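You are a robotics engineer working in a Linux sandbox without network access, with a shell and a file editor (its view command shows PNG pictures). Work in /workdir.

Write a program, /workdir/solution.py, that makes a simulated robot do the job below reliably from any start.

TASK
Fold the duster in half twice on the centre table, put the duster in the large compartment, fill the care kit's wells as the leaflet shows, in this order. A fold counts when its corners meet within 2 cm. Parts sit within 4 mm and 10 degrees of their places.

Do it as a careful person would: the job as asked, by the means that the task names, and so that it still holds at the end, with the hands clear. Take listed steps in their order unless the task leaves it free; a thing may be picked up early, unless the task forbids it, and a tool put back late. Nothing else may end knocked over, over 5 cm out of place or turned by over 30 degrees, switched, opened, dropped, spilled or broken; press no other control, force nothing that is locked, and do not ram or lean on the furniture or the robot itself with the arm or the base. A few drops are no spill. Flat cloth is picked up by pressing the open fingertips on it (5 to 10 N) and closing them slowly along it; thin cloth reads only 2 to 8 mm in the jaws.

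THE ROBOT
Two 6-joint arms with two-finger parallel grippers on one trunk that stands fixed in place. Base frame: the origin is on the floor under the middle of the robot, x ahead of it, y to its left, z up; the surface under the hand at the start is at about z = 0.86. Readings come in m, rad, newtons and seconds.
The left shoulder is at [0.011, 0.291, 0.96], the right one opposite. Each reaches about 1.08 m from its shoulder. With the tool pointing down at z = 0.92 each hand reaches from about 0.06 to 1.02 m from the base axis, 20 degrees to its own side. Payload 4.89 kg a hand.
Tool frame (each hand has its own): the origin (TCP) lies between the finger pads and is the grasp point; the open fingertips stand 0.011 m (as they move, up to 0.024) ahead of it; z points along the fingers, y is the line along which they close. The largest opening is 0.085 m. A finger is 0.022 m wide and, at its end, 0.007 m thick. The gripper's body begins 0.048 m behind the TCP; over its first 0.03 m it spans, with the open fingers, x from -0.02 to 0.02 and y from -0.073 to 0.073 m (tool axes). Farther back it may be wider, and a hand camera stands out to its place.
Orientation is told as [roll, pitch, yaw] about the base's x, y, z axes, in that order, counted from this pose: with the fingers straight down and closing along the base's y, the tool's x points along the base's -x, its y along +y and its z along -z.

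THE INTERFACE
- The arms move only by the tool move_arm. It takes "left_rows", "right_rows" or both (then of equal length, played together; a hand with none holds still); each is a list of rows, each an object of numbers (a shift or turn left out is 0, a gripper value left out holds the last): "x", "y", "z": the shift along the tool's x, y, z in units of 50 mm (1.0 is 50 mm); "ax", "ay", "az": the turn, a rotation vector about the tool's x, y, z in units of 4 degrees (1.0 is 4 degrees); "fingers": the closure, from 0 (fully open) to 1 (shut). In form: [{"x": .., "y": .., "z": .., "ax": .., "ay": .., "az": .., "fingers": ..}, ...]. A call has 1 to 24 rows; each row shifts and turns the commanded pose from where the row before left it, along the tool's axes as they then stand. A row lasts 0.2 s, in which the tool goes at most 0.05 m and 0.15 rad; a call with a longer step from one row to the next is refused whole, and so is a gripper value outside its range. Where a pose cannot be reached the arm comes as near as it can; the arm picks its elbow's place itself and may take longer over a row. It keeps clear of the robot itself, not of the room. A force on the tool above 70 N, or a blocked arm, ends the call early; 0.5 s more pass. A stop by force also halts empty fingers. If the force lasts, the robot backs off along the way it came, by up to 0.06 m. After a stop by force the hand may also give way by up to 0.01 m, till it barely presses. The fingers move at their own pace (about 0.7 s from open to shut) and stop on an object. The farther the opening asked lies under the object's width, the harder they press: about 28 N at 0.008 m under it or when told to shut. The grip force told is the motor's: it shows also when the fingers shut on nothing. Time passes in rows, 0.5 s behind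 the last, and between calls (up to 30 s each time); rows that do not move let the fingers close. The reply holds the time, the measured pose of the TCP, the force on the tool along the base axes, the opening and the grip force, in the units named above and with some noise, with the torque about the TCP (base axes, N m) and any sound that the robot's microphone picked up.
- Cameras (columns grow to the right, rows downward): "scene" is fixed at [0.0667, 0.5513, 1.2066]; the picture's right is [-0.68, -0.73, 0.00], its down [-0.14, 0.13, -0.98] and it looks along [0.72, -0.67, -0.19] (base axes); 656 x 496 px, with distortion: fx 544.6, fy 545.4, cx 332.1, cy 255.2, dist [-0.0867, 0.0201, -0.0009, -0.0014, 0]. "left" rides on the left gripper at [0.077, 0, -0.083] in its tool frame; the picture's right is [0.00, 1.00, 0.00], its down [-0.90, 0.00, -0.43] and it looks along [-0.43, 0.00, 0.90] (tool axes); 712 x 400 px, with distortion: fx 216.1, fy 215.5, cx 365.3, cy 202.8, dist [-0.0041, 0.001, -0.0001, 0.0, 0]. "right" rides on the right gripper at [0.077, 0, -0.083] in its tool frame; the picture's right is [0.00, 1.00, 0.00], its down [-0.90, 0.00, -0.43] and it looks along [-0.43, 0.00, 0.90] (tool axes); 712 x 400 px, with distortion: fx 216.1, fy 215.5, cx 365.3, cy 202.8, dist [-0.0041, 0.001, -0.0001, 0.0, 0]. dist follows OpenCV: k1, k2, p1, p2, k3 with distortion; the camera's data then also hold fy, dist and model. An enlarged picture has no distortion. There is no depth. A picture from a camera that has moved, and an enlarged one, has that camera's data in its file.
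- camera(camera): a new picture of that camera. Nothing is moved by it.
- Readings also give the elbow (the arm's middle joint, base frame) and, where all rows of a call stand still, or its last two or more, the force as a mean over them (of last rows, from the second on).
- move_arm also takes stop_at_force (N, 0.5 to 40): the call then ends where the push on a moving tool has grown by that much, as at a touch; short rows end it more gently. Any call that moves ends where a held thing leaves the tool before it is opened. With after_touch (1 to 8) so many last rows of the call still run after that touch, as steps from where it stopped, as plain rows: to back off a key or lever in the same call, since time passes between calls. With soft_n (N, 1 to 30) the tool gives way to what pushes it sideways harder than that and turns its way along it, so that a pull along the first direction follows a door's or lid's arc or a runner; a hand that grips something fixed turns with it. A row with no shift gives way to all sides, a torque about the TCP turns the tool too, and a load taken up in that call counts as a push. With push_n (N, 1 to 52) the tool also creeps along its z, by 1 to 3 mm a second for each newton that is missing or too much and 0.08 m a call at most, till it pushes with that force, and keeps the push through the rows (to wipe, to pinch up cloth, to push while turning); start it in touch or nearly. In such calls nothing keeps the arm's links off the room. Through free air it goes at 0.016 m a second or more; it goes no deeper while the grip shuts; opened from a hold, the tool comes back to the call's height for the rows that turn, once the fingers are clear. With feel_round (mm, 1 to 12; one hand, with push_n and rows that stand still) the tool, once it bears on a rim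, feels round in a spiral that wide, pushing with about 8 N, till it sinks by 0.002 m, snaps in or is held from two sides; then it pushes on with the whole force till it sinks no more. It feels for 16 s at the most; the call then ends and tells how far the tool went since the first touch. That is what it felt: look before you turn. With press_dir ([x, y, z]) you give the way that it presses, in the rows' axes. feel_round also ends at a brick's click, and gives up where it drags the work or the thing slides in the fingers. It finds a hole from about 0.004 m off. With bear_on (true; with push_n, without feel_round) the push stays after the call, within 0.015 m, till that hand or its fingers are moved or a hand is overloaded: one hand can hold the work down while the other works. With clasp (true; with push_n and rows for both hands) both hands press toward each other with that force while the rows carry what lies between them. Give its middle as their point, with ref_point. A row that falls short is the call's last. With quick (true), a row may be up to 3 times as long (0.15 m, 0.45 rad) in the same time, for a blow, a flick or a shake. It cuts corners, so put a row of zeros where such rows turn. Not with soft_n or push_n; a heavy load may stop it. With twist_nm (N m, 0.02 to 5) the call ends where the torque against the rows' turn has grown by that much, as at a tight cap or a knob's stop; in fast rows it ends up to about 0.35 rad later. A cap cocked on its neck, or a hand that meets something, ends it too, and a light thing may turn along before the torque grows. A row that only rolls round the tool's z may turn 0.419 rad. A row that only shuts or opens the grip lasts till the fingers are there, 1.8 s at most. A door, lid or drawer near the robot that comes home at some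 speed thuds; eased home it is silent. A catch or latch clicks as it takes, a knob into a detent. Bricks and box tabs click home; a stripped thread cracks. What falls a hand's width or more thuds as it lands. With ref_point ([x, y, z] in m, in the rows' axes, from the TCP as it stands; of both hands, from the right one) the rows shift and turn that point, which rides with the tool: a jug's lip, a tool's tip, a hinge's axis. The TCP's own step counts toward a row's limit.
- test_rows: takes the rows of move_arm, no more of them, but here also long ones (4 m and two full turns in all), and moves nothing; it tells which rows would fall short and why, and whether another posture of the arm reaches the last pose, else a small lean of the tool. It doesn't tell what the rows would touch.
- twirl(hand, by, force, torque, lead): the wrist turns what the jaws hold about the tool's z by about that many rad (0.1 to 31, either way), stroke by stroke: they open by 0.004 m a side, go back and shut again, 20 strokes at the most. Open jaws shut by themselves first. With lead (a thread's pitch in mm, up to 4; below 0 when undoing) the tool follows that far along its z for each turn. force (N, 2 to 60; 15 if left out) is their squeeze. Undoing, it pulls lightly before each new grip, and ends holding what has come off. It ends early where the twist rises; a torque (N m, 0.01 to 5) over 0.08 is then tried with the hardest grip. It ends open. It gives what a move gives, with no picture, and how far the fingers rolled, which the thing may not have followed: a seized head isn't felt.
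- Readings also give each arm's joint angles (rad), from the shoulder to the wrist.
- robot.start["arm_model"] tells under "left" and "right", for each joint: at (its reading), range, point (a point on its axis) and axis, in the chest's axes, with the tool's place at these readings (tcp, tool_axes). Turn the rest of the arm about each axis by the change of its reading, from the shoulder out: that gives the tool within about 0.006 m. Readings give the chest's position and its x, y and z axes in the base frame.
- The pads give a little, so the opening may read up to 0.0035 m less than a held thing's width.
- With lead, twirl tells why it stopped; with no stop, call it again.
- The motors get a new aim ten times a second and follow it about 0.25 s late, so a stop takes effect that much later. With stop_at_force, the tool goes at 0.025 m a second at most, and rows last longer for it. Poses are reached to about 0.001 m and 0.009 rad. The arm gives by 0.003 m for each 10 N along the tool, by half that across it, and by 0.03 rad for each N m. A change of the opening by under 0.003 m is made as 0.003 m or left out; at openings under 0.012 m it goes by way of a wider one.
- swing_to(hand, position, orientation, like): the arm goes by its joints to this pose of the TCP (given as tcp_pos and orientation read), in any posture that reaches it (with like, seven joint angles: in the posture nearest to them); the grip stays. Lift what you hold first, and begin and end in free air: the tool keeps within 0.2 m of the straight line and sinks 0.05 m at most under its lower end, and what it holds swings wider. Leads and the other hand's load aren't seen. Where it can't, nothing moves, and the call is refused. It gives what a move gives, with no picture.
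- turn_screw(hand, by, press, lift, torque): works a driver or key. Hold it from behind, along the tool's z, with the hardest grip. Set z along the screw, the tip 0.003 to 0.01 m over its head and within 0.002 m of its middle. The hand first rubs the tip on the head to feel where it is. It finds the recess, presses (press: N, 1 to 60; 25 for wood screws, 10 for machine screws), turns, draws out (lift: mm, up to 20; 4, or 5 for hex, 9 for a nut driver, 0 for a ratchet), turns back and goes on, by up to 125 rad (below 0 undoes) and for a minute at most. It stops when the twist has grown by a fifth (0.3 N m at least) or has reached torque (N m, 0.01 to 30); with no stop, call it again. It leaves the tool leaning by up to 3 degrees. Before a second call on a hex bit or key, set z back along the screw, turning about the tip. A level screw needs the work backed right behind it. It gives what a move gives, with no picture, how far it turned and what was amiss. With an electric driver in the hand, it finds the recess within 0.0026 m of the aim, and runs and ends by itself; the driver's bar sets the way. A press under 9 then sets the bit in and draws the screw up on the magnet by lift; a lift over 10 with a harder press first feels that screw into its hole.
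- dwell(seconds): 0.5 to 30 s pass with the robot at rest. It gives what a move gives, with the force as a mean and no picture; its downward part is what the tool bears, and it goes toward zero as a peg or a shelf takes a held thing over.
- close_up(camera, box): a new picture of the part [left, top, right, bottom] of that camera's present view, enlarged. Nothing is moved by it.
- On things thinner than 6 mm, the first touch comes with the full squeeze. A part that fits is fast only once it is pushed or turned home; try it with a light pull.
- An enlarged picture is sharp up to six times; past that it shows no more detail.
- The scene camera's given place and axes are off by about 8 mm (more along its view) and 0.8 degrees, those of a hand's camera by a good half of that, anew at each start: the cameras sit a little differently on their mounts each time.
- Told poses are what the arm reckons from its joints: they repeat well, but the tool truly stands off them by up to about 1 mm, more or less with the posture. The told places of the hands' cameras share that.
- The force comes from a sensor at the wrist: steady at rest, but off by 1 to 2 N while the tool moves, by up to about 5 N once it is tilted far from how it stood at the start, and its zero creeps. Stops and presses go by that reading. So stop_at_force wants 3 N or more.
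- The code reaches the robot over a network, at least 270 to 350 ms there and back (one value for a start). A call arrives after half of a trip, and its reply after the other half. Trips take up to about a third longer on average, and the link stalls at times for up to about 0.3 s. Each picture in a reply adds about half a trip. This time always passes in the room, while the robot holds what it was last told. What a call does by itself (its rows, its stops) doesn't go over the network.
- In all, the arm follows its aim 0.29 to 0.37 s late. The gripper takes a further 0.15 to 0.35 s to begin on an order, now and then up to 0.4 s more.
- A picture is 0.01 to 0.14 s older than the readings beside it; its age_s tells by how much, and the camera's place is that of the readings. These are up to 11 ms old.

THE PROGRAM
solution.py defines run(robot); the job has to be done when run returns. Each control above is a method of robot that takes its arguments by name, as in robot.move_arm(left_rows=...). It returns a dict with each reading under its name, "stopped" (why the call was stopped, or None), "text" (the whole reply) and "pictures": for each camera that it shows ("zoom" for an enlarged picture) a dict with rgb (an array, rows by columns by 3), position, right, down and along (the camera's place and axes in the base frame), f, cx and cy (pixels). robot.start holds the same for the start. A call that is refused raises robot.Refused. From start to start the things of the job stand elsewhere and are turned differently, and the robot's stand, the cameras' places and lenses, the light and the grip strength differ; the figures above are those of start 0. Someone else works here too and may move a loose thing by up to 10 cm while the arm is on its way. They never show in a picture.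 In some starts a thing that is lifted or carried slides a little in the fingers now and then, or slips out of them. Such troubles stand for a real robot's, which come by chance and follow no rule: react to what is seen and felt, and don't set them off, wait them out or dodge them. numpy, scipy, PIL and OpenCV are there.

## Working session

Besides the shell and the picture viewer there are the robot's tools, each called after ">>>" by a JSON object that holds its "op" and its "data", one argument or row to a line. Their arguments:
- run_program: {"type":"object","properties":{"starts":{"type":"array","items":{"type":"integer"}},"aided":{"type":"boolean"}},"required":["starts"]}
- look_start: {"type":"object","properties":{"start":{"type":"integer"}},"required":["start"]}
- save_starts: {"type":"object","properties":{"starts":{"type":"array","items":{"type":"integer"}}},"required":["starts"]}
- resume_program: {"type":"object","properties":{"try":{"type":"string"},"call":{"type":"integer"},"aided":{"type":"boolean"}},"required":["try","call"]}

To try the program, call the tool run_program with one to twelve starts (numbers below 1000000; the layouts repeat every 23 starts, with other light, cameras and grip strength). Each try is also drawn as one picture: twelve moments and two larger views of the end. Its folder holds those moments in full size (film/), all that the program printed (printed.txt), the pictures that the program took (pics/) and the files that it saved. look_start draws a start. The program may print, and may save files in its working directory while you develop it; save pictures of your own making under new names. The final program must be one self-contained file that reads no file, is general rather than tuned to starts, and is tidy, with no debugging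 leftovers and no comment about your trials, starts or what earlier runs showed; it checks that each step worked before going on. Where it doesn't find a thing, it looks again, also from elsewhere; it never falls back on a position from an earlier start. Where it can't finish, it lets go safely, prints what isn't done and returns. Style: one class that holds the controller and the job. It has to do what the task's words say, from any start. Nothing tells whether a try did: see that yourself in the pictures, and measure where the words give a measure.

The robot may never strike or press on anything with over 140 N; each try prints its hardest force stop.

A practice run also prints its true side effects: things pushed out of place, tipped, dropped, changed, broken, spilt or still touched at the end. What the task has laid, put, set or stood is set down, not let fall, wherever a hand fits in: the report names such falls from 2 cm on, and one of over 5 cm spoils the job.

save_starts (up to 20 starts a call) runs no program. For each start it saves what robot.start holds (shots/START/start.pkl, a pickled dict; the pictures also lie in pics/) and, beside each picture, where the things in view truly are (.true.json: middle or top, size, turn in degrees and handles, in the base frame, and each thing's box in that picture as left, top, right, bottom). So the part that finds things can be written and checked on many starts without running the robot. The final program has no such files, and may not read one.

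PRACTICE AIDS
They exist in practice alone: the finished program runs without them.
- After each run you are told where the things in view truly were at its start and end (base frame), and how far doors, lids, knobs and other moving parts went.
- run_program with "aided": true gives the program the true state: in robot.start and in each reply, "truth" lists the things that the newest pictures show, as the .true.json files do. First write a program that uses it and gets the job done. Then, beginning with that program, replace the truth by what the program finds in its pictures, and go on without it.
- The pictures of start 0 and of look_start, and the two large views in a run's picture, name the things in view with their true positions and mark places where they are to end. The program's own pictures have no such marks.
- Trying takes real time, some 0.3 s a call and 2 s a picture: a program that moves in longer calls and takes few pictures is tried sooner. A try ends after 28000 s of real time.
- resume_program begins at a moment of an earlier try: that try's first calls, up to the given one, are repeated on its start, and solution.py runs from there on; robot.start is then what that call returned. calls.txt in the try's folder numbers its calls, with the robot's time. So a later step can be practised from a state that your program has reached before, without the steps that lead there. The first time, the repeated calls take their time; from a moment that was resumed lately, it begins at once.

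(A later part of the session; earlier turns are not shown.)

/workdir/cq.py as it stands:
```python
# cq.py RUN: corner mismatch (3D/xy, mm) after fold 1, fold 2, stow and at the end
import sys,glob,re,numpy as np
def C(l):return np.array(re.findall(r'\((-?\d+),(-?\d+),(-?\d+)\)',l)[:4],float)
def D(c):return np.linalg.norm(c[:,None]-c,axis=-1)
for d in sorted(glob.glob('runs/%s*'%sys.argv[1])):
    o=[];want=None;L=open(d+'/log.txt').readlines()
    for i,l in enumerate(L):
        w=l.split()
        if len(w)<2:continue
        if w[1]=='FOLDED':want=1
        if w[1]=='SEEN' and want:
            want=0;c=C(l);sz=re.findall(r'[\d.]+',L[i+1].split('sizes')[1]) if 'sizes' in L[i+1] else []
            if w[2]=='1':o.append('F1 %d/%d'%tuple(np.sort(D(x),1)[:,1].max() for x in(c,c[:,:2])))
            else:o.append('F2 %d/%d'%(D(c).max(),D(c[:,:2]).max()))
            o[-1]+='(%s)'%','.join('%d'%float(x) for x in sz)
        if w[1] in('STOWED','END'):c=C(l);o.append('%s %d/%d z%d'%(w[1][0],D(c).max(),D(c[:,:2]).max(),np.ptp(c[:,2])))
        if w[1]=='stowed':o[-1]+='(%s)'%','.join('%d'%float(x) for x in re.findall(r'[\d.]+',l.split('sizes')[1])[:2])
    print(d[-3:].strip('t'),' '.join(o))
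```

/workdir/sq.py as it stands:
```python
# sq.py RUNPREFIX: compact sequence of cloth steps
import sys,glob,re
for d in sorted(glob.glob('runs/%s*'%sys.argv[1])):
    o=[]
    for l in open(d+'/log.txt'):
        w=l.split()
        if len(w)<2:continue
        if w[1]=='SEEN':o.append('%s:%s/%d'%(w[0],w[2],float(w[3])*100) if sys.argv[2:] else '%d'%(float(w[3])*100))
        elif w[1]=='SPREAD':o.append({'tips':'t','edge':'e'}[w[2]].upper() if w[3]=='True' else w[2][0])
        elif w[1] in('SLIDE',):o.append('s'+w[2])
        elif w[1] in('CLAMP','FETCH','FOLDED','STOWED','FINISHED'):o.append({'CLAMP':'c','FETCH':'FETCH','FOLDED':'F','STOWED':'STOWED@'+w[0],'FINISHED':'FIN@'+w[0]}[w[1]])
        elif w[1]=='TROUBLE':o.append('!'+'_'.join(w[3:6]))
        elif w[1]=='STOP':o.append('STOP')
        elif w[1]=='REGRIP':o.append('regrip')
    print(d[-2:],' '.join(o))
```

>>> {"op": "run_program", "data": {
  "starts": [47,49,51,52,53,54,58,61,62,63,64,67],
  "aided": true
}}

```text
start 47: the program ran to its end; ended at 1210 s after 611 calls; force stops 0; side effects: none; picture: runs/028_start47/film.png
truly, at the start (base frame, m): duster middle [0.804, 0.313, 0.881], its own corners [[0.822, 0.203, 0.861], [0.844, 0.301, 0.861], [0.805, 0.427, 0.861], [0.772, 0.229, 0.878]], 21% lying open; centre table top [1.115, 0.15, 0.86], turned 90.0 degrees; large compartment top [0.879, -0.111, 0.875], turned -90.0 degrees; polish bottle middle [0.716, -0.038, 0.92], turned -173.0 degrees; fret oil bottle middle [0.788, 0.099, 0.873], turned 1.0 degrees; dusting brush middle [0.712, -0.09, 0.906], turned -180.0 degrees; guitar slide middle [0.707, -0.165, 0.899], turned 19.0 degrees; bridge pin tube middle [0.739, -0.255, 0.895], turned -163.0 degrees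; lube stick middle [0.662, -0.124, 0.869], turned 92.0 degrees; pick tin middle [0.681, -0.344, 0.882], turned 60.0 degrees; wax pot middle [0.749, -0.421, 0.875], turned -177.0 degrees; packing work board middle [0.845, -0.17, 0.865], turned -90.0 degrees; care kit case middle [0.879, -0.17, 0.883], turned -90.0 degrees
truly, at the end (base frame, m): duster middle [0.875, -0.111, 0.879], its own corners [[0.802, -0.183, 0.876], [0.807, -0.176, 0.887], [0.801, -0.178, 0.88], [0.804, -0.18, 0.879]], 26% lying open; centre table top [1.115, 0.15, 0.86], turned 90.0 degrees; large compartment top [0.879, -0.111, 0.875], turned -90.0 degrees; polish bottle middle [0.95, -0.245, 0.925], turned 127.0 degrees; fret oil bottle middle [0.951, -0.302, 0.916], turned 66.0 degrees; dusting brush middle [0.902, -0.245, 0.911], turned 171.0 degrees; guitar slide middle [0.902, -0.301, 0.904], turned 12.0 degrees; bridge pin tube middle [0.854, -0.245, 0.9], turned -163.0 degrees; lube stick middle [0.662, -0.124, 0.869], turned 92.0 degrees; pick tin middle [0.807, -0.245, 0.892], turned 96.0 degrees; wax pot middle [0.806, -0.301, 0.893], turned -11.0 degrees
truly, parts that move: gummed tape dispenser lever turns from 0 (shut) to 40 (open) degrees: -0 at the start, -0 to -0 on the way, -0 at the end
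Not done: the lube stick is not in its well.

start 49: the program ran to its end; ended at 941 s after 462 calls; force stops 0; side effects: none; picture: runs/028_start49/film.png
truly, at the start (base frame, m): duster middle [0.721, 0.187, 0.88], its own corners [[0.745, 0.075, 0.861], [0.758, 0.176, 0.861], [0.703, 0.295, 0.861], [0.69, 0.108, 0.866]], 20% lying open; centre table top [1.015, 0.1, 0.86], turned 90.0 degrees; large compartment top [0.779, -0.161, 0.875], turned -90.0 degrees; polish bottle middle [0.634, -0.091, 0.92], turned -128.0 degrees; fret oil bottle middle [0.583, -0.156, 0.901], turned -32.0 degrees; dusting brush middle [0.648, -0.257, 0.906], turned 173.0 degrees; guitar slide middle [0.689, -0.01, 0.899], turned 139.0 degrees; bridge pin tube middle [0.615, -0.371, 0.895], turned -116.0 degrees; lube stick middle [0.71, -0.454, 0.883], turned -13.0 degrees; pick tin middle [0.628, -0.308, 0.887], turned 108.0 degrees; wax pot middle [0.556, -0.406, 0.875], turned -93.0 degrees; packing work board middle [0.745, -0.22, 0.865], turned -90.0 degrees; care kit case middle [0.779, -0.22, 0.883], turned -90.0 degrees
truly, at the end (base frame, m): duster middle [0.774, -0.166, 0.878], its own corners [[0.701, -0.235, 0.876], [0.706, -0.228, 0.886], [0.701, -0.232, 0.88], [0.7, -0.232, 0.878]], 25% lying open; centre table top [1.015, 0.1, 0.86], turned 90.0 degrees; large compartment top [0.779, -0.161, 0.875], turned -90.0 degrees; polish bottle middle [0.85, -0.295, 0.925], turned -178.0 degrees; fret oil bottle middle [0.851, -0.351, 0.916], turned -42.0 degrees; dusting brush middle [0.803, -0.295, 0.911], turned 151.0 degrees; guitar slide middle [0.803, -0.351, 0.904], turned 129.0 degrees; bridge pin tube middle [0.755, -0.296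, 0.9], turned -105.0 degrees; lube stick middle [0.755, -0.351, 0.898], turned -3.0 degrees; pick tin middle [0.707, -0.295, 0.892], turned 68.0 degrees; wax pot middle [0.707, -0.351, 0.893], turned -57.0 degrees; packing work board middle [0.745, -0.22, 0.865], turned -90.0 degrees
truly, parts that move: gummed tape dispenser lever turns from 0 (shut) to 40 (open) degrees: -0 at the start, -0 to -0 on the way, -0 at the end; guitar high e tuning peg turns from -360 (shut) to 360 (open) degrees: 0 at the start, 0 to 0 on the way, 0 at the end; guitar b tuning peg turns from -360 (shut) to 360 (open) degrees: 0 at the start, 0 to 0 on the way, 0 at the end; guitar g tuning peg turns from -360 (shut) to 360 (open) degrees: 0 at the start, 0 to 0 on the way, 0 at the end; guitar high e string slides from 0 (shut) to 4 (open) mm: -0 at the start, -0 to -0 on the way, -0 at the end
Done.

start 51: the program ran to its end; ended at 916 s after 423 calls; force stops 0; side effects: none; picture: runs/028_start51/film.png
truly, at the start (base frame, m): duster middle [0.758, 0.214, 0.881], its own corners [[0.78, 0.102, 0.861], [0.783, 0.223, 0.861], [0.742, 0.324, 0.861], [0.747, 0.164, 0.88]], 17% lying open; centre table top [1.015, 0.1, 0.86], turned 90.0 degrees; large compartment top [0.779, -0.161, 0.875], turned -90.0 degrees; polish bottle middle [0.686, -0.009, 0.92], turned -48.0 degrees; fret oil bottle middle [0.602, -0.101, 0.911], turned -40.0 degrees; dusting brush middle [0.645, -0.146, 0.906], turned -169.0 degrees; guitar slide middle [0.605, -0.189, 0.899], turned -22.0 degrees; bridge pin tube middle [0.568, -0.273, 0.871], turned -90.0 degrees; lube stick middle [0.69, -0.411, 0.893], turned 40.0 degrees; pick tin middle [0.633, -0.353, 0.887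], turned -90.0 degrees; wax pot middle [0.636, -0.48, 0.875], turned -4.0 degrees; care kit case middle [0.779, -0.22, 0.883], turned -90.0 degrees; packing work board middle [0.745, -0.22, 0.865], turned -90.0 degrees
truly, at the end (base frame, m): duster middle [0.778, -0.161, 0.879], its own corners [[0.712, -0.234, 0.876], [0.702, -0.227, 0.878], [0.705, -0.231, 0.878], [0.708, -0.226, 0.883]], 27% lying open; centre table top [1.015, 0.1, 0.86], turned 90.0 degrees; large compartment top [0.778, -0.16, 0.875], turned -90.0 degrees; polish bottle middle [0.849, -0.294, 0.925], turned -108.0 degrees; fret oil bottle middle [0.85, -0.35, 0.916], turned -40.0 degrees; dusting brush middle [0.801, -0.295, 0.911], turned -177.0 degrees; guitar slide middle [0.801, -0.352, 0.904], turned -32.0 degrees; bridge pin tube middle [0.754, -0.295, 0.9], turned -147.0 degrees; lube stick middle [0.754, -0.35, 0.898], turned 40.0 degrees; pick tin middle [0.706, -0.294, 0.892], turned -120.0 degrees; wax pot middle [0.706, -0.35, 0.893], turned 169.0 degrees; packing work board middle [0.745, -0.22, 0.865], turned -90.0 degrees
truly, parts that move: gummed tape dispenser lever turns from 0 (shut) to 40 (open) degrees: -0 at the start, -0 to -0 on the way, -0 at the end; guitar high e string slides from 0 (shut) to 4 (open) mm: -0 at the start, -0 to -0 on the way, -0 at the end
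Done.

start 52: the program ran to its end; ended at 1062 s after 517 calls; force stops 0; side effects: none; picture: runs/028_start52/film.png
truly, at the start (base frame, m): duster middle [0.714, 0.224, 0.882], its own corners [[0.764, 0.128, 0.861], [0.762, 0.239, 0.861], [0.674, 0.313, 0.861], [0.706, 0.146, 0.862]], 21% lying open; centre table top [1.015, 0.1, 0.86], turned 90.0 degrees; large compartment top [0.779, -0.161, 0.875], turned -90.0 degrees; polish bottle middle [0.668, 0.07, 0.877], turned 0.0 degrees; fret oil bottle middle [0.731, -0.022, 0.911], turned 151.0 degrees; dusting brush middle [0.63, -0.081, 0.906], turned -19.0 degrees; guitar slide middle [0.697, -0.431, 0.899], turned 61.0 degrees; bridge pin tube middle [0.563, -0.162, 0.871], turned -96.0 degrees; lube stick middle [0.588, -0.114, 0.883], turned 127.0 degrees; pick tin middle [0.564, -0.355, 0.878], turned -91.0 degrees; wax pot middle [0.554, -0.23, 0.875], turned 96.0 degrees; packing work board middle [0.745, -0.22, 0.865], turned -90.0 degrees; care kit case middle [0.779, -0.22, 0.883], turned -90.0 degrees
truly, at the end (base frame, m): duster middle [0.773, -0.163, 0.879], its own corners [[0.699, -0.234, 0.876], [0.707, -0.23, 0.887], [0.702, -0.231, 0.884], [0.699, -0.232, 0.882]], 27% lying open; centre table top [1.015, 0.1, 0.86], turned 90.0 degrees; large compartment top [0.779, -0.161, 0.875], turned -90.0 degrees; polish bottle middle [0.85, -0.296, 0.925], turned -176.0 degrees; fret oil bottle middle [0.851, -0.351, 0.916], turned 130.0 degrees; dusting brush middle [0.802, -0.295, 0.911], turned -39.0 degrees; guitar slide middle [0.802, -0.351, 0.904], turned 72.0 degrees; bridge pin tube middle [0.754, -0.296, 0.9], turned -56.0 degrees; lube stick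 middle [0.756, -0.352, 0.898], turned 117.0 degrees; pick tin middle [0.706, -0.295, 0.892], turned -131.0 degrees; wax pot middle [0.707, -0.351, 0.893], turned 79.0 degrees; packing work board middle [0.745, -0.22, 0.865], turned -90.0 degrees
truly, parts that move: gummed tape dispenser lever turns from 0 (shut) to 40 (open) degrees: -0 at the start, -0 to -0 on the way, -0 at the end; guitar b tuning peg turns from -360 (shut) to 360 (open) degrees: 0 at the start, 0 to 0 on the way, 0 at the end; guitar high e string slides from 0 (shut) to 4 (open) mm: -0 at the start, -0 to -0 on the way, -0 at the end
Done.

start 53: the program ran to its end; ended at 1036 s after 474 calls; force stops 0; side effects: none; picture: runs/028_start53/film.png
truly, at the start (base frame, m): duster middle [0.884, 0.284, 0.883], its own corners [[0.87, 0.176, 0.861], [0.928, 0.256, 0.861], [0.911, 0.379, 0.861], [0.819, 0.235, 0.861]], 18% lying open; centre table top [1.115, 0.15, 0.86], turned 90.0 degrees; large compartment top [0.879, -0.111, 0.875], turned -90.0 degrees; polish bottle middle [0.733, 0.026, 0.92], turned -90.0 degrees; fret oil bottle middle [0.681, -0.196, 0.901], turned -124.0 degrees; dusting brush middle [0.711, -0.076, 0.906], turned 20.0 degrees; guitar slide middle [0.729, -0.309, 0.899], turned 88.0 degrees; bridge pin tube middle [0.719, -0.034, 0.895], turned 0.0 degrees; lube stick middle [0.775, -0.382, 0.893], turned 38.0 degrees; pick tin middle [0.733, -0.26, 0.887], turned -114.0 degrees; wax pot middle [0.679, -0.363, 0.875], turned -92.0 degrees; packing work board middle [0.845, -0.17, 0.865], turned -90.0 degrees
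truly, at the end (base frame, m): duster middle [0.874, -0.112, 0.88], its own corners [[0.796, -0.18, 0.878], [0.807, -0.185, 0.88], [0.805, -0.178, 0.884], [0.805, -0.182, 0.883]], 27% lying open; centre table top [1.115, 0.15, 0.86], turned 90.0 degrees; large compartment top [0.879, -0.111, 0.875], turned -90.0 degrees; polish bottle middle [0.95, -0.246, 0.925], turned -110.0 degrees; fret oil bottle middle [0.951, -0.302, 0.916], turned -134.0 degrees; dusting brush middle [0.903, -0.245, 0.911], turned -17.0 degrees; guitar slide middle [0.903, -0.302, 0.904], turned 38.0 degrees; bridge pin tube middle [0.855, -0.246, 0.9], turned -20.0 degrees; lube stick middle [0.855, -0.302, 0.898], turned 48.0 degrees; pick tin middle [0.807, -0.247, 0.892], turned -74.0 degrees; wax pot middle [0.806, -0.302, 0.893], turned -78.0 degrees
truly, parts that move: gummed tape dispenser lever turns from 0 (shut) to 40 (open) degrees: -0 at the start, -0 to -0 on the way, -0 at the end; guitar high e string slides from 0 (shut) to 4 (open) mm: -0 at the start, -0 to -0 on the way, -0 at the end
Done.

start 54: the program ran to its end; ended at 1501 s after 697 calls; force stops 0; side effects: none; picture: runs/028_start54/film.png
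truly, at the start (base frame, m): duster middle [0.721, 0.331, 0.88], its own corners [[0.688, 0.223, 0.861], [0.762, 0.314, 0.861], [0.784, 0.413, 0.861], [0.663, 0.271, 0.864]], 22% lying open; centre table top [1.015, 0.15, 0.86], turned 90.0 degrees; large compartment top [0.779, -0.111, 0.875], turned -90.0 degrees; polish bottle middle [0.697, 0.048, 0.92], turned 96.0 degrees; fret oil bottle middle [0.584, 0.096, 0.873], turned 15.0 degrees; dusting brush middle [0.622, -0.28, 0.906], turned -141.0 degrees; guitar slide middle [0.609, -0.136, 0.899], turned 117.0 degrees; bridge pin tube middle [0.641, -0.057, 0.895], turned 34.0 degrees; lube stick middle [0.648, -0.331, 0.893], turned -7.0 degrees; pick tin middle [0.689, -0.424, 0.878], turned 2.0 degrees; wax pot middle [0.625, -0.388, 0.888], turned -2.0 degrees; packing work board middle [0.745, -0.17, 0.865], turned -90.0 degrees; care kit case middle [0.779, -0.17, 0.883], turned -90.0 degrees
truly, at the end (base frame, m): duster middle [0.773, -0.111, 0.88], its own corners [[0.707, -0.179, 0.883], [0.704, -0.181, 0.881], [0.699, -0.183, 0.876], [0.713, -0.18, 0.892]], 26% lying open; large compartment top [0.779, -0.111, 0.875], turned -90.0 degrees; polish bottle middle [0.851, -0.247, 0.925], turned 118.0 degrees; fret oil bottle middle [0.852, -0.303, 0.916], turned -101.0 degrees; dusting brush middle [0.803, -0.247, 0.911], turned -141.0 degrees; guitar slide middle [0.803, -0.302, 0.904], turned -113.0 degrees; bridge pin tube middle [0.755, -0.246, 0.9], turned 12.0 degrees; lube stick middle [0.754, -0.302, 0.898], turned -8.0 degrees; pick tin middle [0.694, -0.436, 0.877], turned 69.0 degrees; wax pot middle [0.707, -0.302, 0.893], turned 8.0 degrees; care kit case middle [0.779, -0.17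, 0.883], turned -90.0 degrees; packing work board middle [0.745, -0.17, 0.865], turned -90.0 degrees
truly, parts that move: gummed tape dispenser lever turns from 0 (shut) to 40 (open) degrees: -0 at the start, -0 to -0 on the way, -0 at the end; guitar high e string slides from 0 (shut) to 4 (open) mm: -0 at the start, -0 to -0 on the way, -0 at the end
Broken off: the duster would not lie right

start 58: the program ran to its end; ended at 1502 s after 678 calls; force stops 0; side effects: none; picture: runs/028_start58/film.png
truly, at the start (base frame, m): duster middle [0.771, 0.233, 0.88], its own corners [[0.761, 0.117, 0.861], [0.814, 0.214, 0.861], [0.797, 0.342, 0.861], [0.703, 0.155, 0.868]], 23% lying open; centre table top [1.065, 0.05, 0.86], turned 90.0 degrees; large compartment top [0.829, -0.211, 0.875], turned -90.0 degrees; polish bottle middle [0.7, 0.023, 0.877], turned 1.0 degrees; fret oil bottle middle [0.634, -0.126, 0.901], turned -124.0 degrees; dusting brush middle [0.762, -0.072, 0.906], turned 41.0 degrees; guitar slide middle [0.653, -0.234, 0.899], turned 42.0 degrees; bridge pin tube middle [0.62, -0.348, 0.871], turned -87.0 degrees; lube stick middle [0.666, -0.172, 0.893], turned -151.0 degrees; pick tin middle [0.683, -0.403, 0.887], turned -90.0 degrees; wax pot middle [0.606, -0.291, 0.875], turned -95.0 degrees; packing work board middle [0.795, -0.27, 0.865], turned -90.0 degrees; care kit case middle [0.829, -0.27, 0.883], turned -90.0 degrees
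truly, at the end (base frame, m): duster middle [0.826, -0.215, 0.879], its own corners [[0.757, -0.281, 0.887], [0.753, -0.284, 0.88], [0.752, -0.282, 0.879], [0.753, -0.283, 0.876]], 26% lying open; centre table top [1.065, 0.05, 0.86], turned 90.0 degrees; large compartment top [0.829, -0.211, 0.875], turned -90.0 degrees; polish bottle middle [0.901, -0.345, 0.925], turned -75.0 degrees; fret oil bottle middle [0.902, -0.402, 0.916], turned -144.0 degrees; dusting brush middle [0.854, -0.346, 0.911], turned 21.0 degrees; guitar slide middle [0.853, -0.402, 0.904], turned 32.0 degrees; bridge pin tube middle [0.805, -0.346, 0.9], turned -101.0 degrees; lube stick middle [0.806, -0.402, 0.898], turned -171.0 degrees; pick tin middle [0.757, -0.346, 0.892], turned -120.0 degrees; wax pot middle [0.757, -0.401, 0.893], turned -102.0 degrees; care kit case middle [0.829, -0.27, 0.883], turned -90.0 degrees; packing work board middle [0.795, -0.27, 0.865], turned -90.0 degrees; guitar lead middle [1.172, -0.177, 0.876]; electric guitar middle [1.32, -0.138, 0.891], turned 90.0 degrees; guitar high e string middle [1.298, -0.134, 0.921], slid to -0.0 (shut 0.0, open 0.004)
truly, parts that move: gummed tape dispenser lever turns from 0 (shut) to 40 (open) degrees: -0 at the start, -0 to -0 on the way, -0 at the end; guitar high e string slides from 0 (shut) to 4 (open) mm: -0 at the start, -0 to -0 on the way, -0 at the end; guitar g tuning peg turns from -360 (shut) to 360 (open) degrees: 0 at the start, 0 to 0 on the way, 0 at the end; guitar b tuning peg turns from -360 (shut) to 360 (open) degrees: 0 at the start, 0 to 0 on the way, 0 at the end

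start 61: the program ran to its end; ended at 916 s after 453 calls; force stops 0; side effects: none; picture: runs/028_start61/film.png
truly, at the start (base frame, m): duster middle [0.707, 0.157, 0.876], its own corners [[0.798, 0.047, 0.861], [0.755, 0.172, 0.861], [0.701, 0.262, 0.861], [0.577, 0.127, 0.861]], 30% lying open; centre table top [1.015, 0.1, 0.86], turned 90.0 degrees; large compartment top [0.779, -0.161, 0.875], turned -90.0 degrees; polish bottle middle [0.665, 0.065, 0.877], turned 0.0 degrees; fret oil bottle middle [0.729, -0.024, 0.911], turned -160.0 degrees; dusting brush middle [0.584, -0.043, 0.896], turned 93.0 degrees; guitar slide middle [0.618, -0.235, 0.899], turned -39.0 degrees; bridge pin tube middle [0.627, -0.142, 0.895], turned 32.0 degrees; lube stick middle [0.705, -0.439, 0.893], turned 172.0 degrees; pick tin middle [0.633, -0.353, 0.887], turned -90.0 degrees; wax pot middle [0.573, -0.484, 0.875], turned 93.0 degrees; packing work board middle [0.745, -0.22, 0.865], turned -90.0 degrees; care kit case middle [0.779, -0.22, 0.883], turned -90.0 degrees
truly, at the end (base frame, m): duster middle [0.774, -0.162, 0.88], its own corners [[0.706, -0.228, 0.877], [0.708, -0.234, 0.876], [0.706, -0.234, 0.882], [0.707, -0.234, 0.878]], 26% lying open; centre table top [1.015, 0.1, 0.86], turned 90.0 degrees; large compartment top [0.779, -0.161, 0.875], turned -90.0 degrees; polish bottle middle [0.85, -0.296, 0.925], turned -109.0 degrees; fret oil bottle middle [0.85, -0.352, 0.916], turned -180.0 degrees; dusting brush middle [0.802, -0.296, 0.911], turned 62.0 degrees; guitar slide middle [0.803, -0.352, 0.904], turned -59.0 degrees; bridge pin tube middle [0.755, -0.296, 0.9], turned 22.0 degrees; lube stick middle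 [0.756, -0.352, 0.898], turned -178.0 degrees; pick tin middle [0.706, -0.296, 0.892], turned -120.0 degrees; wax pot middle [0.708, -0.352, 0.893], turned 64.0 degrees; packing work board middle [0.745, -0.22, 0.865], turned -90.0 degrees
truly, parts that move: gummed tape dispenser lever turns from 0 (shut) to 40 (open) degrees: -0 at the start, -0 to -0 on the way, -0 at the end; guitar high e string slides from 0 (shut) to 4 (open) mm: -0 at the start, -0 to -0 on the way, -0 at the end
Done.

start 62: the program ran to its end; ended at 821 s after 402 calls; force stops 0; side effects: none; picture: runs/028_start62/film.png
truly, at the start (base frame, m): duster middle [0.778, 0.281, 0.881], its own corners [[0.826, 0.176, 0.861], [0.818, 0.289, 0.861], [0.737, 0.382, 0.861], [0.752, 0.192, 0.861]], 20% lying open; centre table top [1.065, 0.2, 0.86], turned 90.0 degrees; large compartment top [0.829, -0.061, 0.875], turned -90.0 degrees; polish bottle middle [0.751, 0.087, 0.92], turned -71.0 degrees; fret oil bottle middle [0.649, -0.26, 0.911], turned -75.0 degrees; dusting brush middle [0.655, -0.318, 0.906], turned 55.0 degrees; guitar slide middle [0.655, -0.048, 0.899], turned -151.0 degrees; bridge pin tube middle [0.635, 0.049, 0.885], turned 69.0 degrees; lube stick middle [0.636, -0.154, 0.883], turned -159.0 degrees; pick tin middle [0.633, -0.204, 0.882], turned 81.0 degrees; wax pot middle [0.738, -0.336, 0.888], turned 171.0 degrees; packing work board middle [0.795, -0.12, 0.865], turned -90.0 degrees; care kit case middle [0.829, -0.12, 0.883], turned -90.0 degrees
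truly, at the end (base frame, m): duster middle [0.824, -0.065, 0.879], its own corners [[0.752, -0.138, 0.876], [0.76, -0.134, 0.887], [0.754, -0.134, 0.888], [0.754, -0.135, 0.88]], 27% lying open; centre table top [1.065, 0.2, 0.86], turned 90.0 degrees; large compartment top [0.829, -0.062, 0.875], turned -90.0 degrees; polish bottle middle [0.9, -0.198, 0.925], turned -71.0 degrees; fret oil bottle middle [0.901, -0.254, 0.916], turned -45.0 degrees; dusting brush middle [0.854, -0.197, 0.911], turned 56.0 degrees; guitar slide middle [0.854, -0.254, 0.904], turned -165.0 degrees; bridge pin tube middle [0.805, -0.198, 0.9], turned 49.0 degrees; lube stick middle [0.805, -0.254, 0.898], turned 161.0 degrees; pick tin middle [0.757, -0.198, 0.892], turned 118.0 degrees; wax pot middle [0.757, -0.253, 0.893], turned 171.0 degrees
truly, parts that move: gummed tape dispenser lever turns from 0 (shut) to 40 (open) degrees: -0 at the start, -0 to -0 on the way, -0 at the end; guitar high e string slides from 0 (shut) to 4 (open) mm: -0 at the start, -0 to -0 on the way, -0 at the end
Done.

start 63: the program ran to its end; ended at 959 s after 443 calls; force stops 0; side effects: none; picture: runs/028_start63/film.png
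truly, at the start (base frame, m): duster middle [0.701, 0.211, 0.881], its own corners [[0.729, 0.1, 0.861], [0.75, 0.205, 0.861], [0.69, 0.314, 0.861], [0.686, 0.153, 0.861]], 20% lying open; centre table top [1.015, 0.1, 0.86], turned 90.0 degrees; large compartment top [0.779, -0.161, 0.875], turned -90.0 degrees; polish bottle middle [0.648, -0.016, 0.92], turned 94.0 degrees; fret oil bottle middle [0.715, -0.005, 0.911], turned 65.0 degrees; dusting brush middle [0.641, -0.124, 0.906], turned -7.0 degrees; guitar slide middle [0.636, -0.184, 0.899], turned -131.0 degrees; bridge pin tube middle [0.69, -0.435, 0.895], turned 3.0 degrees; lube stick middle [0.645, -0.077, 0.893], turned -120.0 degrees; pick tin middle [0.632, -0.324, 0.887], turned 124.0 degrees; wax pot middle [0.553, -0.245, 0.875], turned 79.0 degrees; care kit case middle [0.779, -0.22, 0.883], turned -90.0 degrees; packing work board middle [0.745, -0.22, 0.865], turned -90.0 degrees
truly, at the end (base frame, m): duster middle [0.775, -0.162, 0.879], its own corners [[0.71, -0.231, 0.89], [0.701, -0.233, 0.876], [0.702, -0.231, 0.88], [0.709, -0.223, 0.886]], 27% lying open; centre table top [1.015, 0.1, 0.86], turned 90.0 degrees; large compartment top [0.779, -0.161, 0.875], turned -90.0 degrees; polish bottle middle [0.851, -0.296, 0.925], turned 44.0 degrees; fret oil bottle middle [0.851, -0.351, 0.916], turned 45.0 degrees; dusting brush middle [0.802, -0.296, 0.911], turned -7.0 degrees; guitar slide middle [0.802, -0.351, 0.904], turned -171.0 degrees; bridge pin tube middle [0.755, -0.295, 0.9], turned 13.0 degrees; lube stick middle [0.754, -0.352, 0.898], turned -140.0 degrees; pick tin middle [0.706, -0.295, 0.892], turned 84.0 degrees; wax pot middle [0.708, -0.352, 0.893],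 turned 169.0 degrees; packing work board middle [0.745, -0.22, 0.865], turned -90.0 degrees
truly, parts that move: gummed tape dispenser lever turns from 0 (shut) to 40 (open) degrees: -0 at the start, -0 to -0 on the way, -0 at the end; guitar high e string slides from 0 (shut) to 4 (open) mm: -0 at the start, -0 to -0 on the way, -0 at the end
Done.

start 64: the program ran to its end; ended at 1502 s after 666 calls; force stops 0; side effects: none; picture: runs/028_start64/film.png
truly, at the start (base frame, m): duster middle [0.732, 0.224, 0.883], its own corners [[0.788, 0.129, 0.861], [0.77, 0.244, 0.861], [0.697, 0.314, 0.861], [0.736, 0.16, 0.867]], 19% lying open; centre table top [1.015, 0.1, 0.86], turned 90.0 degrees; large compartment top [0.779, -0.161, 0.875], turned -90.0 degrees; polish bottle middle [0.637, -0.004, 0.92], turned -62.0 degrees; fret oil bottle middle [0.633, -0.084, 0.911], turned -90.0 degrees; dusting brush middle [0.707, -0.414, 0.906], turned -119.0 degrees; guitar slide middle [0.613, -0.169, 0.899], turned -104.0 degrees; bridge pin tube middle [0.616, -0.281, 0.895], turned -81.0 degrees; lube stick middle [0.707, -0.022, 0.893], turned 15.0 degrees; pick tin middle [0.633, -0.353, 0.887], turned -90.0 degrees; wax pot middle [0.606, -0.403, 0.888], turned 177.0 degrees; packing work board middle [0.745, -0.22, 0.865], turned -90.0 degrees; care kit case middle [0.779, -0.22, 0.883], turned -90.0 degrees
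truly, at the end (base frame, m): duster middle [0.77, -0.16, 0.88], its own corners [[0.704, -0.231, 0.887], [0.699, -0.233, 0.877], [0.7, -0.23, 0.879], [0.704, -0.232, 0.879]], 26% lying open; centre table top [1.015, 0.1, 0.86], turned 90.0 degrees; large compartment top [0.779, -0.161, 0.875], turned -90.0 degrees; polish bottle middle [0.85, -0.295, 0.925], turned -82.0 degrees; fret oil bottle middle [0.85, -0.353, 0.916], turned -121.0 degrees; dusting brush middle [0.802, -0.297, 0.911], turned -123.0 degrees; guitar slide middle [0.803, -0.352, 0.904], turned -114.0 degrees; bridge pin tube middle [0.754, -0.296, 0.9], turned -51.0 degrees; lube stick middle [0.755, -0.352, 0.898], turned 5.0 degrees; pick tin middle [0.706, -0.296, 0.892], turned -131.0 degrees; wax pot middle [0.706, -0.352, 0.893], turned -173.0 degrees; care kit case middle [0.778, -0.22, 0.883], turned -90.0 degrees; packing work board middle [0.745, -0.22, 0.865], turned -90.0 degrees; guitar lead middle [1.122, -0.127, 0.876]
truly, parts that move: gummed tape dispenser lever turns from 0 (shut) to 40 (open) degrees: -0 at the start, -0 to -0 on the way, -0 at the end; guitar high e string slides from 0 (shut) to 4 (open) mm: -0 at the start, -0 to -0 on the way, -0 at the end

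start 67: the program ran to its end; ended at 987 s after 484 calls; force stops 0; side effects: none; picture: runs/028_start67/film.png
truly, at the start (base frame, m): duster middle [0.706, 0.252, 0.882], its own corners [[0.671, 0.142, 0.861], [0.744, 0.219, 0.861], [0.752, 0.354, 0.861], [0.657, 0.2, 0.861]], 18% lying open; centre table top [1.015, 0.1, 0.86], turned 90.0 degrees; large compartment top [0.779, -0.161, 0.875], turned -90.0 degrees; polish bottle middle [0.598, -0.014, 0.92], turned 68.0 degrees; fret oil bottle middle [0.714, -0.018, 0.911], turned -43.0 degrees; dusting brush middle [0.63, -0.083, 0.906], turned 53.0 degrees; guitar slide middle [0.598, -0.182, 0.899], turned -8.0 degrees; bridge pin tube middle [0.571, -0.293, 0.871], turned 90.0 degrees; lube stick middle [0.642, -0.34, 0.893], turned 76.0 degrees; pick tin middle [0.712, -0.432, 0.887], turned 6.0 degrees; wax pot middle [0.615, -0.435, 0.888], turned 83.0 degrees; packing work board middle [0.745, -0.22, 0.865], turned -90.0 degrees; care kit case middle [0.779, -0.22, 0.883], turned -90.0 degrees
truly, at the end (base frame, m): duster middle [0.772, -0.165, 0.879], its own corners [[0.705, -0.233, 0.888], [0.701, -0.235, 0.877], [0.7, -0.234, 0.881], [0.702, -0.231, 0.886]], 27% lying open; centre table top [1.015, 0.1, 0.86], turned 90.0 degrees; large compartment top [0.779, -0.161, 0.875], turned -90.0 degrees; polish bottle middle [0.851, -0.295, 0.925], turned -16.0 degrees; fret oil bottle middle [0.851, -0.352, 0.916], turned -63.0 degrees; dusting brush middle [0.802, -0.296, 0.911], turned 33.0 degrees; guitar slide middle [0.805, -0.351, 0.904], turned -16.0 degrees; bridge pin tube middle [0.754, -0.296, 0.9], turned 56.0 degrees; lube stick middle [0.755,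 -0.352, 0.898], turned 76.0 degrees; pick tin middle [0.707, -0.296, 0.892], turned -24.0 degrees; wax pot middle [0.707, -0.352, 0.893], turned 93.0 degrees; packing work board middle [0.745, -0.22, 0.865], turned -90.0 degrees
truly, parts that move: gummed tape dispenser lever turns from 0 (shut) to 40 (open) degrees: -0 at the start, -0 to -0 on the way, -0 at the end; guitar high e string slides from 0 (shut) to 4 (open) mm: -0 at the start, -0 to -0 on the way, -0 at the end
Done.
```

```bash
cd /workdir; ls; wc -l src/*.py
```

```text
base.py
cl.py
cq.py
cv.py
ds.py
e1.py
e10.py
e11.py
e12.py
e13.py
e14.py
e15.py
e16.py
e17.py
e2.py
e3.py
e4.py
e5.py
e6.py
e7.py
e8.py
e9.py
ed.py
f1.py
fake.py
fd.py
fs.py
lens.py
lg.py
mk.sh
mont.py
pics
pl.py
pm.py
ps.py
rp.py
rs.py
runs
shots
solution.py
sq.py
src
src_v1
src_v2
src_v3
src_v4
src_v5
start0
state.py
sv.py
t1.py
t10.py
t11.py
t12.py
t13.py
t14.py
t15.py
t16.py
t17.py
t18.py
t19.py
t2.py
t20.py
t21.py
t3.py
t4.py
t5.py
t6.py
t7.py
t8.py
t9.py
tmp
tr.py
v
w1.py
w2.py
w2h.py
w3.py
w4.py
x16.py
    83 src/00_head.py
   173 src/10_util.py
    94 src/15_cloth.py
   291 src/20_motion.py
   450 src/30_camera.py
   369 src/40_parts.py
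   562 src/50_duster.py
    45 src/60_job.py
    60 src/dbg.py
  2127 total
```

```bash
cd /workdir; python3 sq.py 028; python3 cq.py 028
```

```text
47 20 t 96 s0 c F 52 s1 c F 27 s2 c STOWED@441 STOP !fingers_met_something !fingers_met_something !fingers_met_something !fingers_met_something !fingers_met_something FIN@1210
49 19 t 62 e 101 s0 c F 52 s1 c F 27 s2 26 s2 c STOWED@423 FIN@941
51 19 t 61 e 102 s0 c F 53 s1 c F 27 s2 c STOWED@436 STOP FIN@916
52 20 t 62 e 98 s0 c F 52 s1 c F 26 s2 c STOWED@502 STOP FIN@1062
53 18 t 43 FETCH 31 t 50 e 71 e 56 e 99 s0 c F 51 s1 c F 27 s2 c STOWED@621 FIN@1035
54 22 t 33 e 75 s0 70 t 62 e 99 s0 95 s0 92 s0 95 s0 90 e 100 s0 97 s0 90 s0 97 s0 90 e 101 s0 97 s0 92 s0 97 s0 92 e 100 s0 c F 52 s1 c F 26 s2 c STOWED@932 STOP !arm_was_stopped: STOP !arm_was_stopped: STOP
58 22 t 35 e 63 e 100 s0 c F 52 s1 c F 27 s2 c STOWED@504 STOP !polish_was_not
61 30 t 90 s0 c F 51 s1 c F 26 s2 c STOWED@454 STOP FIN@916
62 20 t 94 s0 c F 52 s1 c F 26 s2 c STOWED@430 STOP FIN@821
63 20 t 31 t 47 e 80 e 99 s0 c F 51 s1 c F 26 s2 c STOWED@555 STOP FIN@959
64 19 t 35 e 83 e !duster_slipped,_or 31 t 50 e 100 s0 c F 52 s1 c F 26 s2 c STOWED@625 regrip
67 19 t 36 e 80 t 84 e 91 s0 c F 52 s1 c F 26 s2 c STOWED@544 STOP !arm_was_stopped: FIN@987
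47 F1 9/5(152,303) F2 13/10(153,157) S 13/8 z11(149,150) E 13/8 z11
49 F1 9/6(152,303) F2 10/5(152,157) S 13/8 z10(150,153) E 13/8 z10
51 F1 12/12(155,307) F2 15/13(154,158) S 11/11 z7(154,150) E 12/12 z7
52 F1 4/3(151,303) F2 12/5(153,155) S 13/8 z11(149,154) E 14/8 z11
53 F1 15/13(151,305) F2 16/16(155,159) S 12/12 z6(153,151) E 12/12 z6
54 F1 21/11(152,302) F2 23/11(153,155) S 21/14 z16(148,152)
58 F1 9/8(151,307) F2 11/4(152,158) S 11/5 z11(147,151)
61 F1 5/4(151,301) F2 9/8(153,159) S 7/6 z6(149,153) E 7/6 z6
62 F1 4/4(151,304) F2 11/4(152,156) S 13/8 z12(149,151) E 14/8 z12
63 F1 15/14(151,302) F2 21/16(150,156) S 16/12 z14(149,152) E 16/12 z14
64 F1 10/3(152,302) F2 12/7(152,158) S 11/6 z10(146,152)
67 F1 3/3(151,303) F2 12/3(151,157) S 11/5 z11(145,150) E 11/5 z11
```

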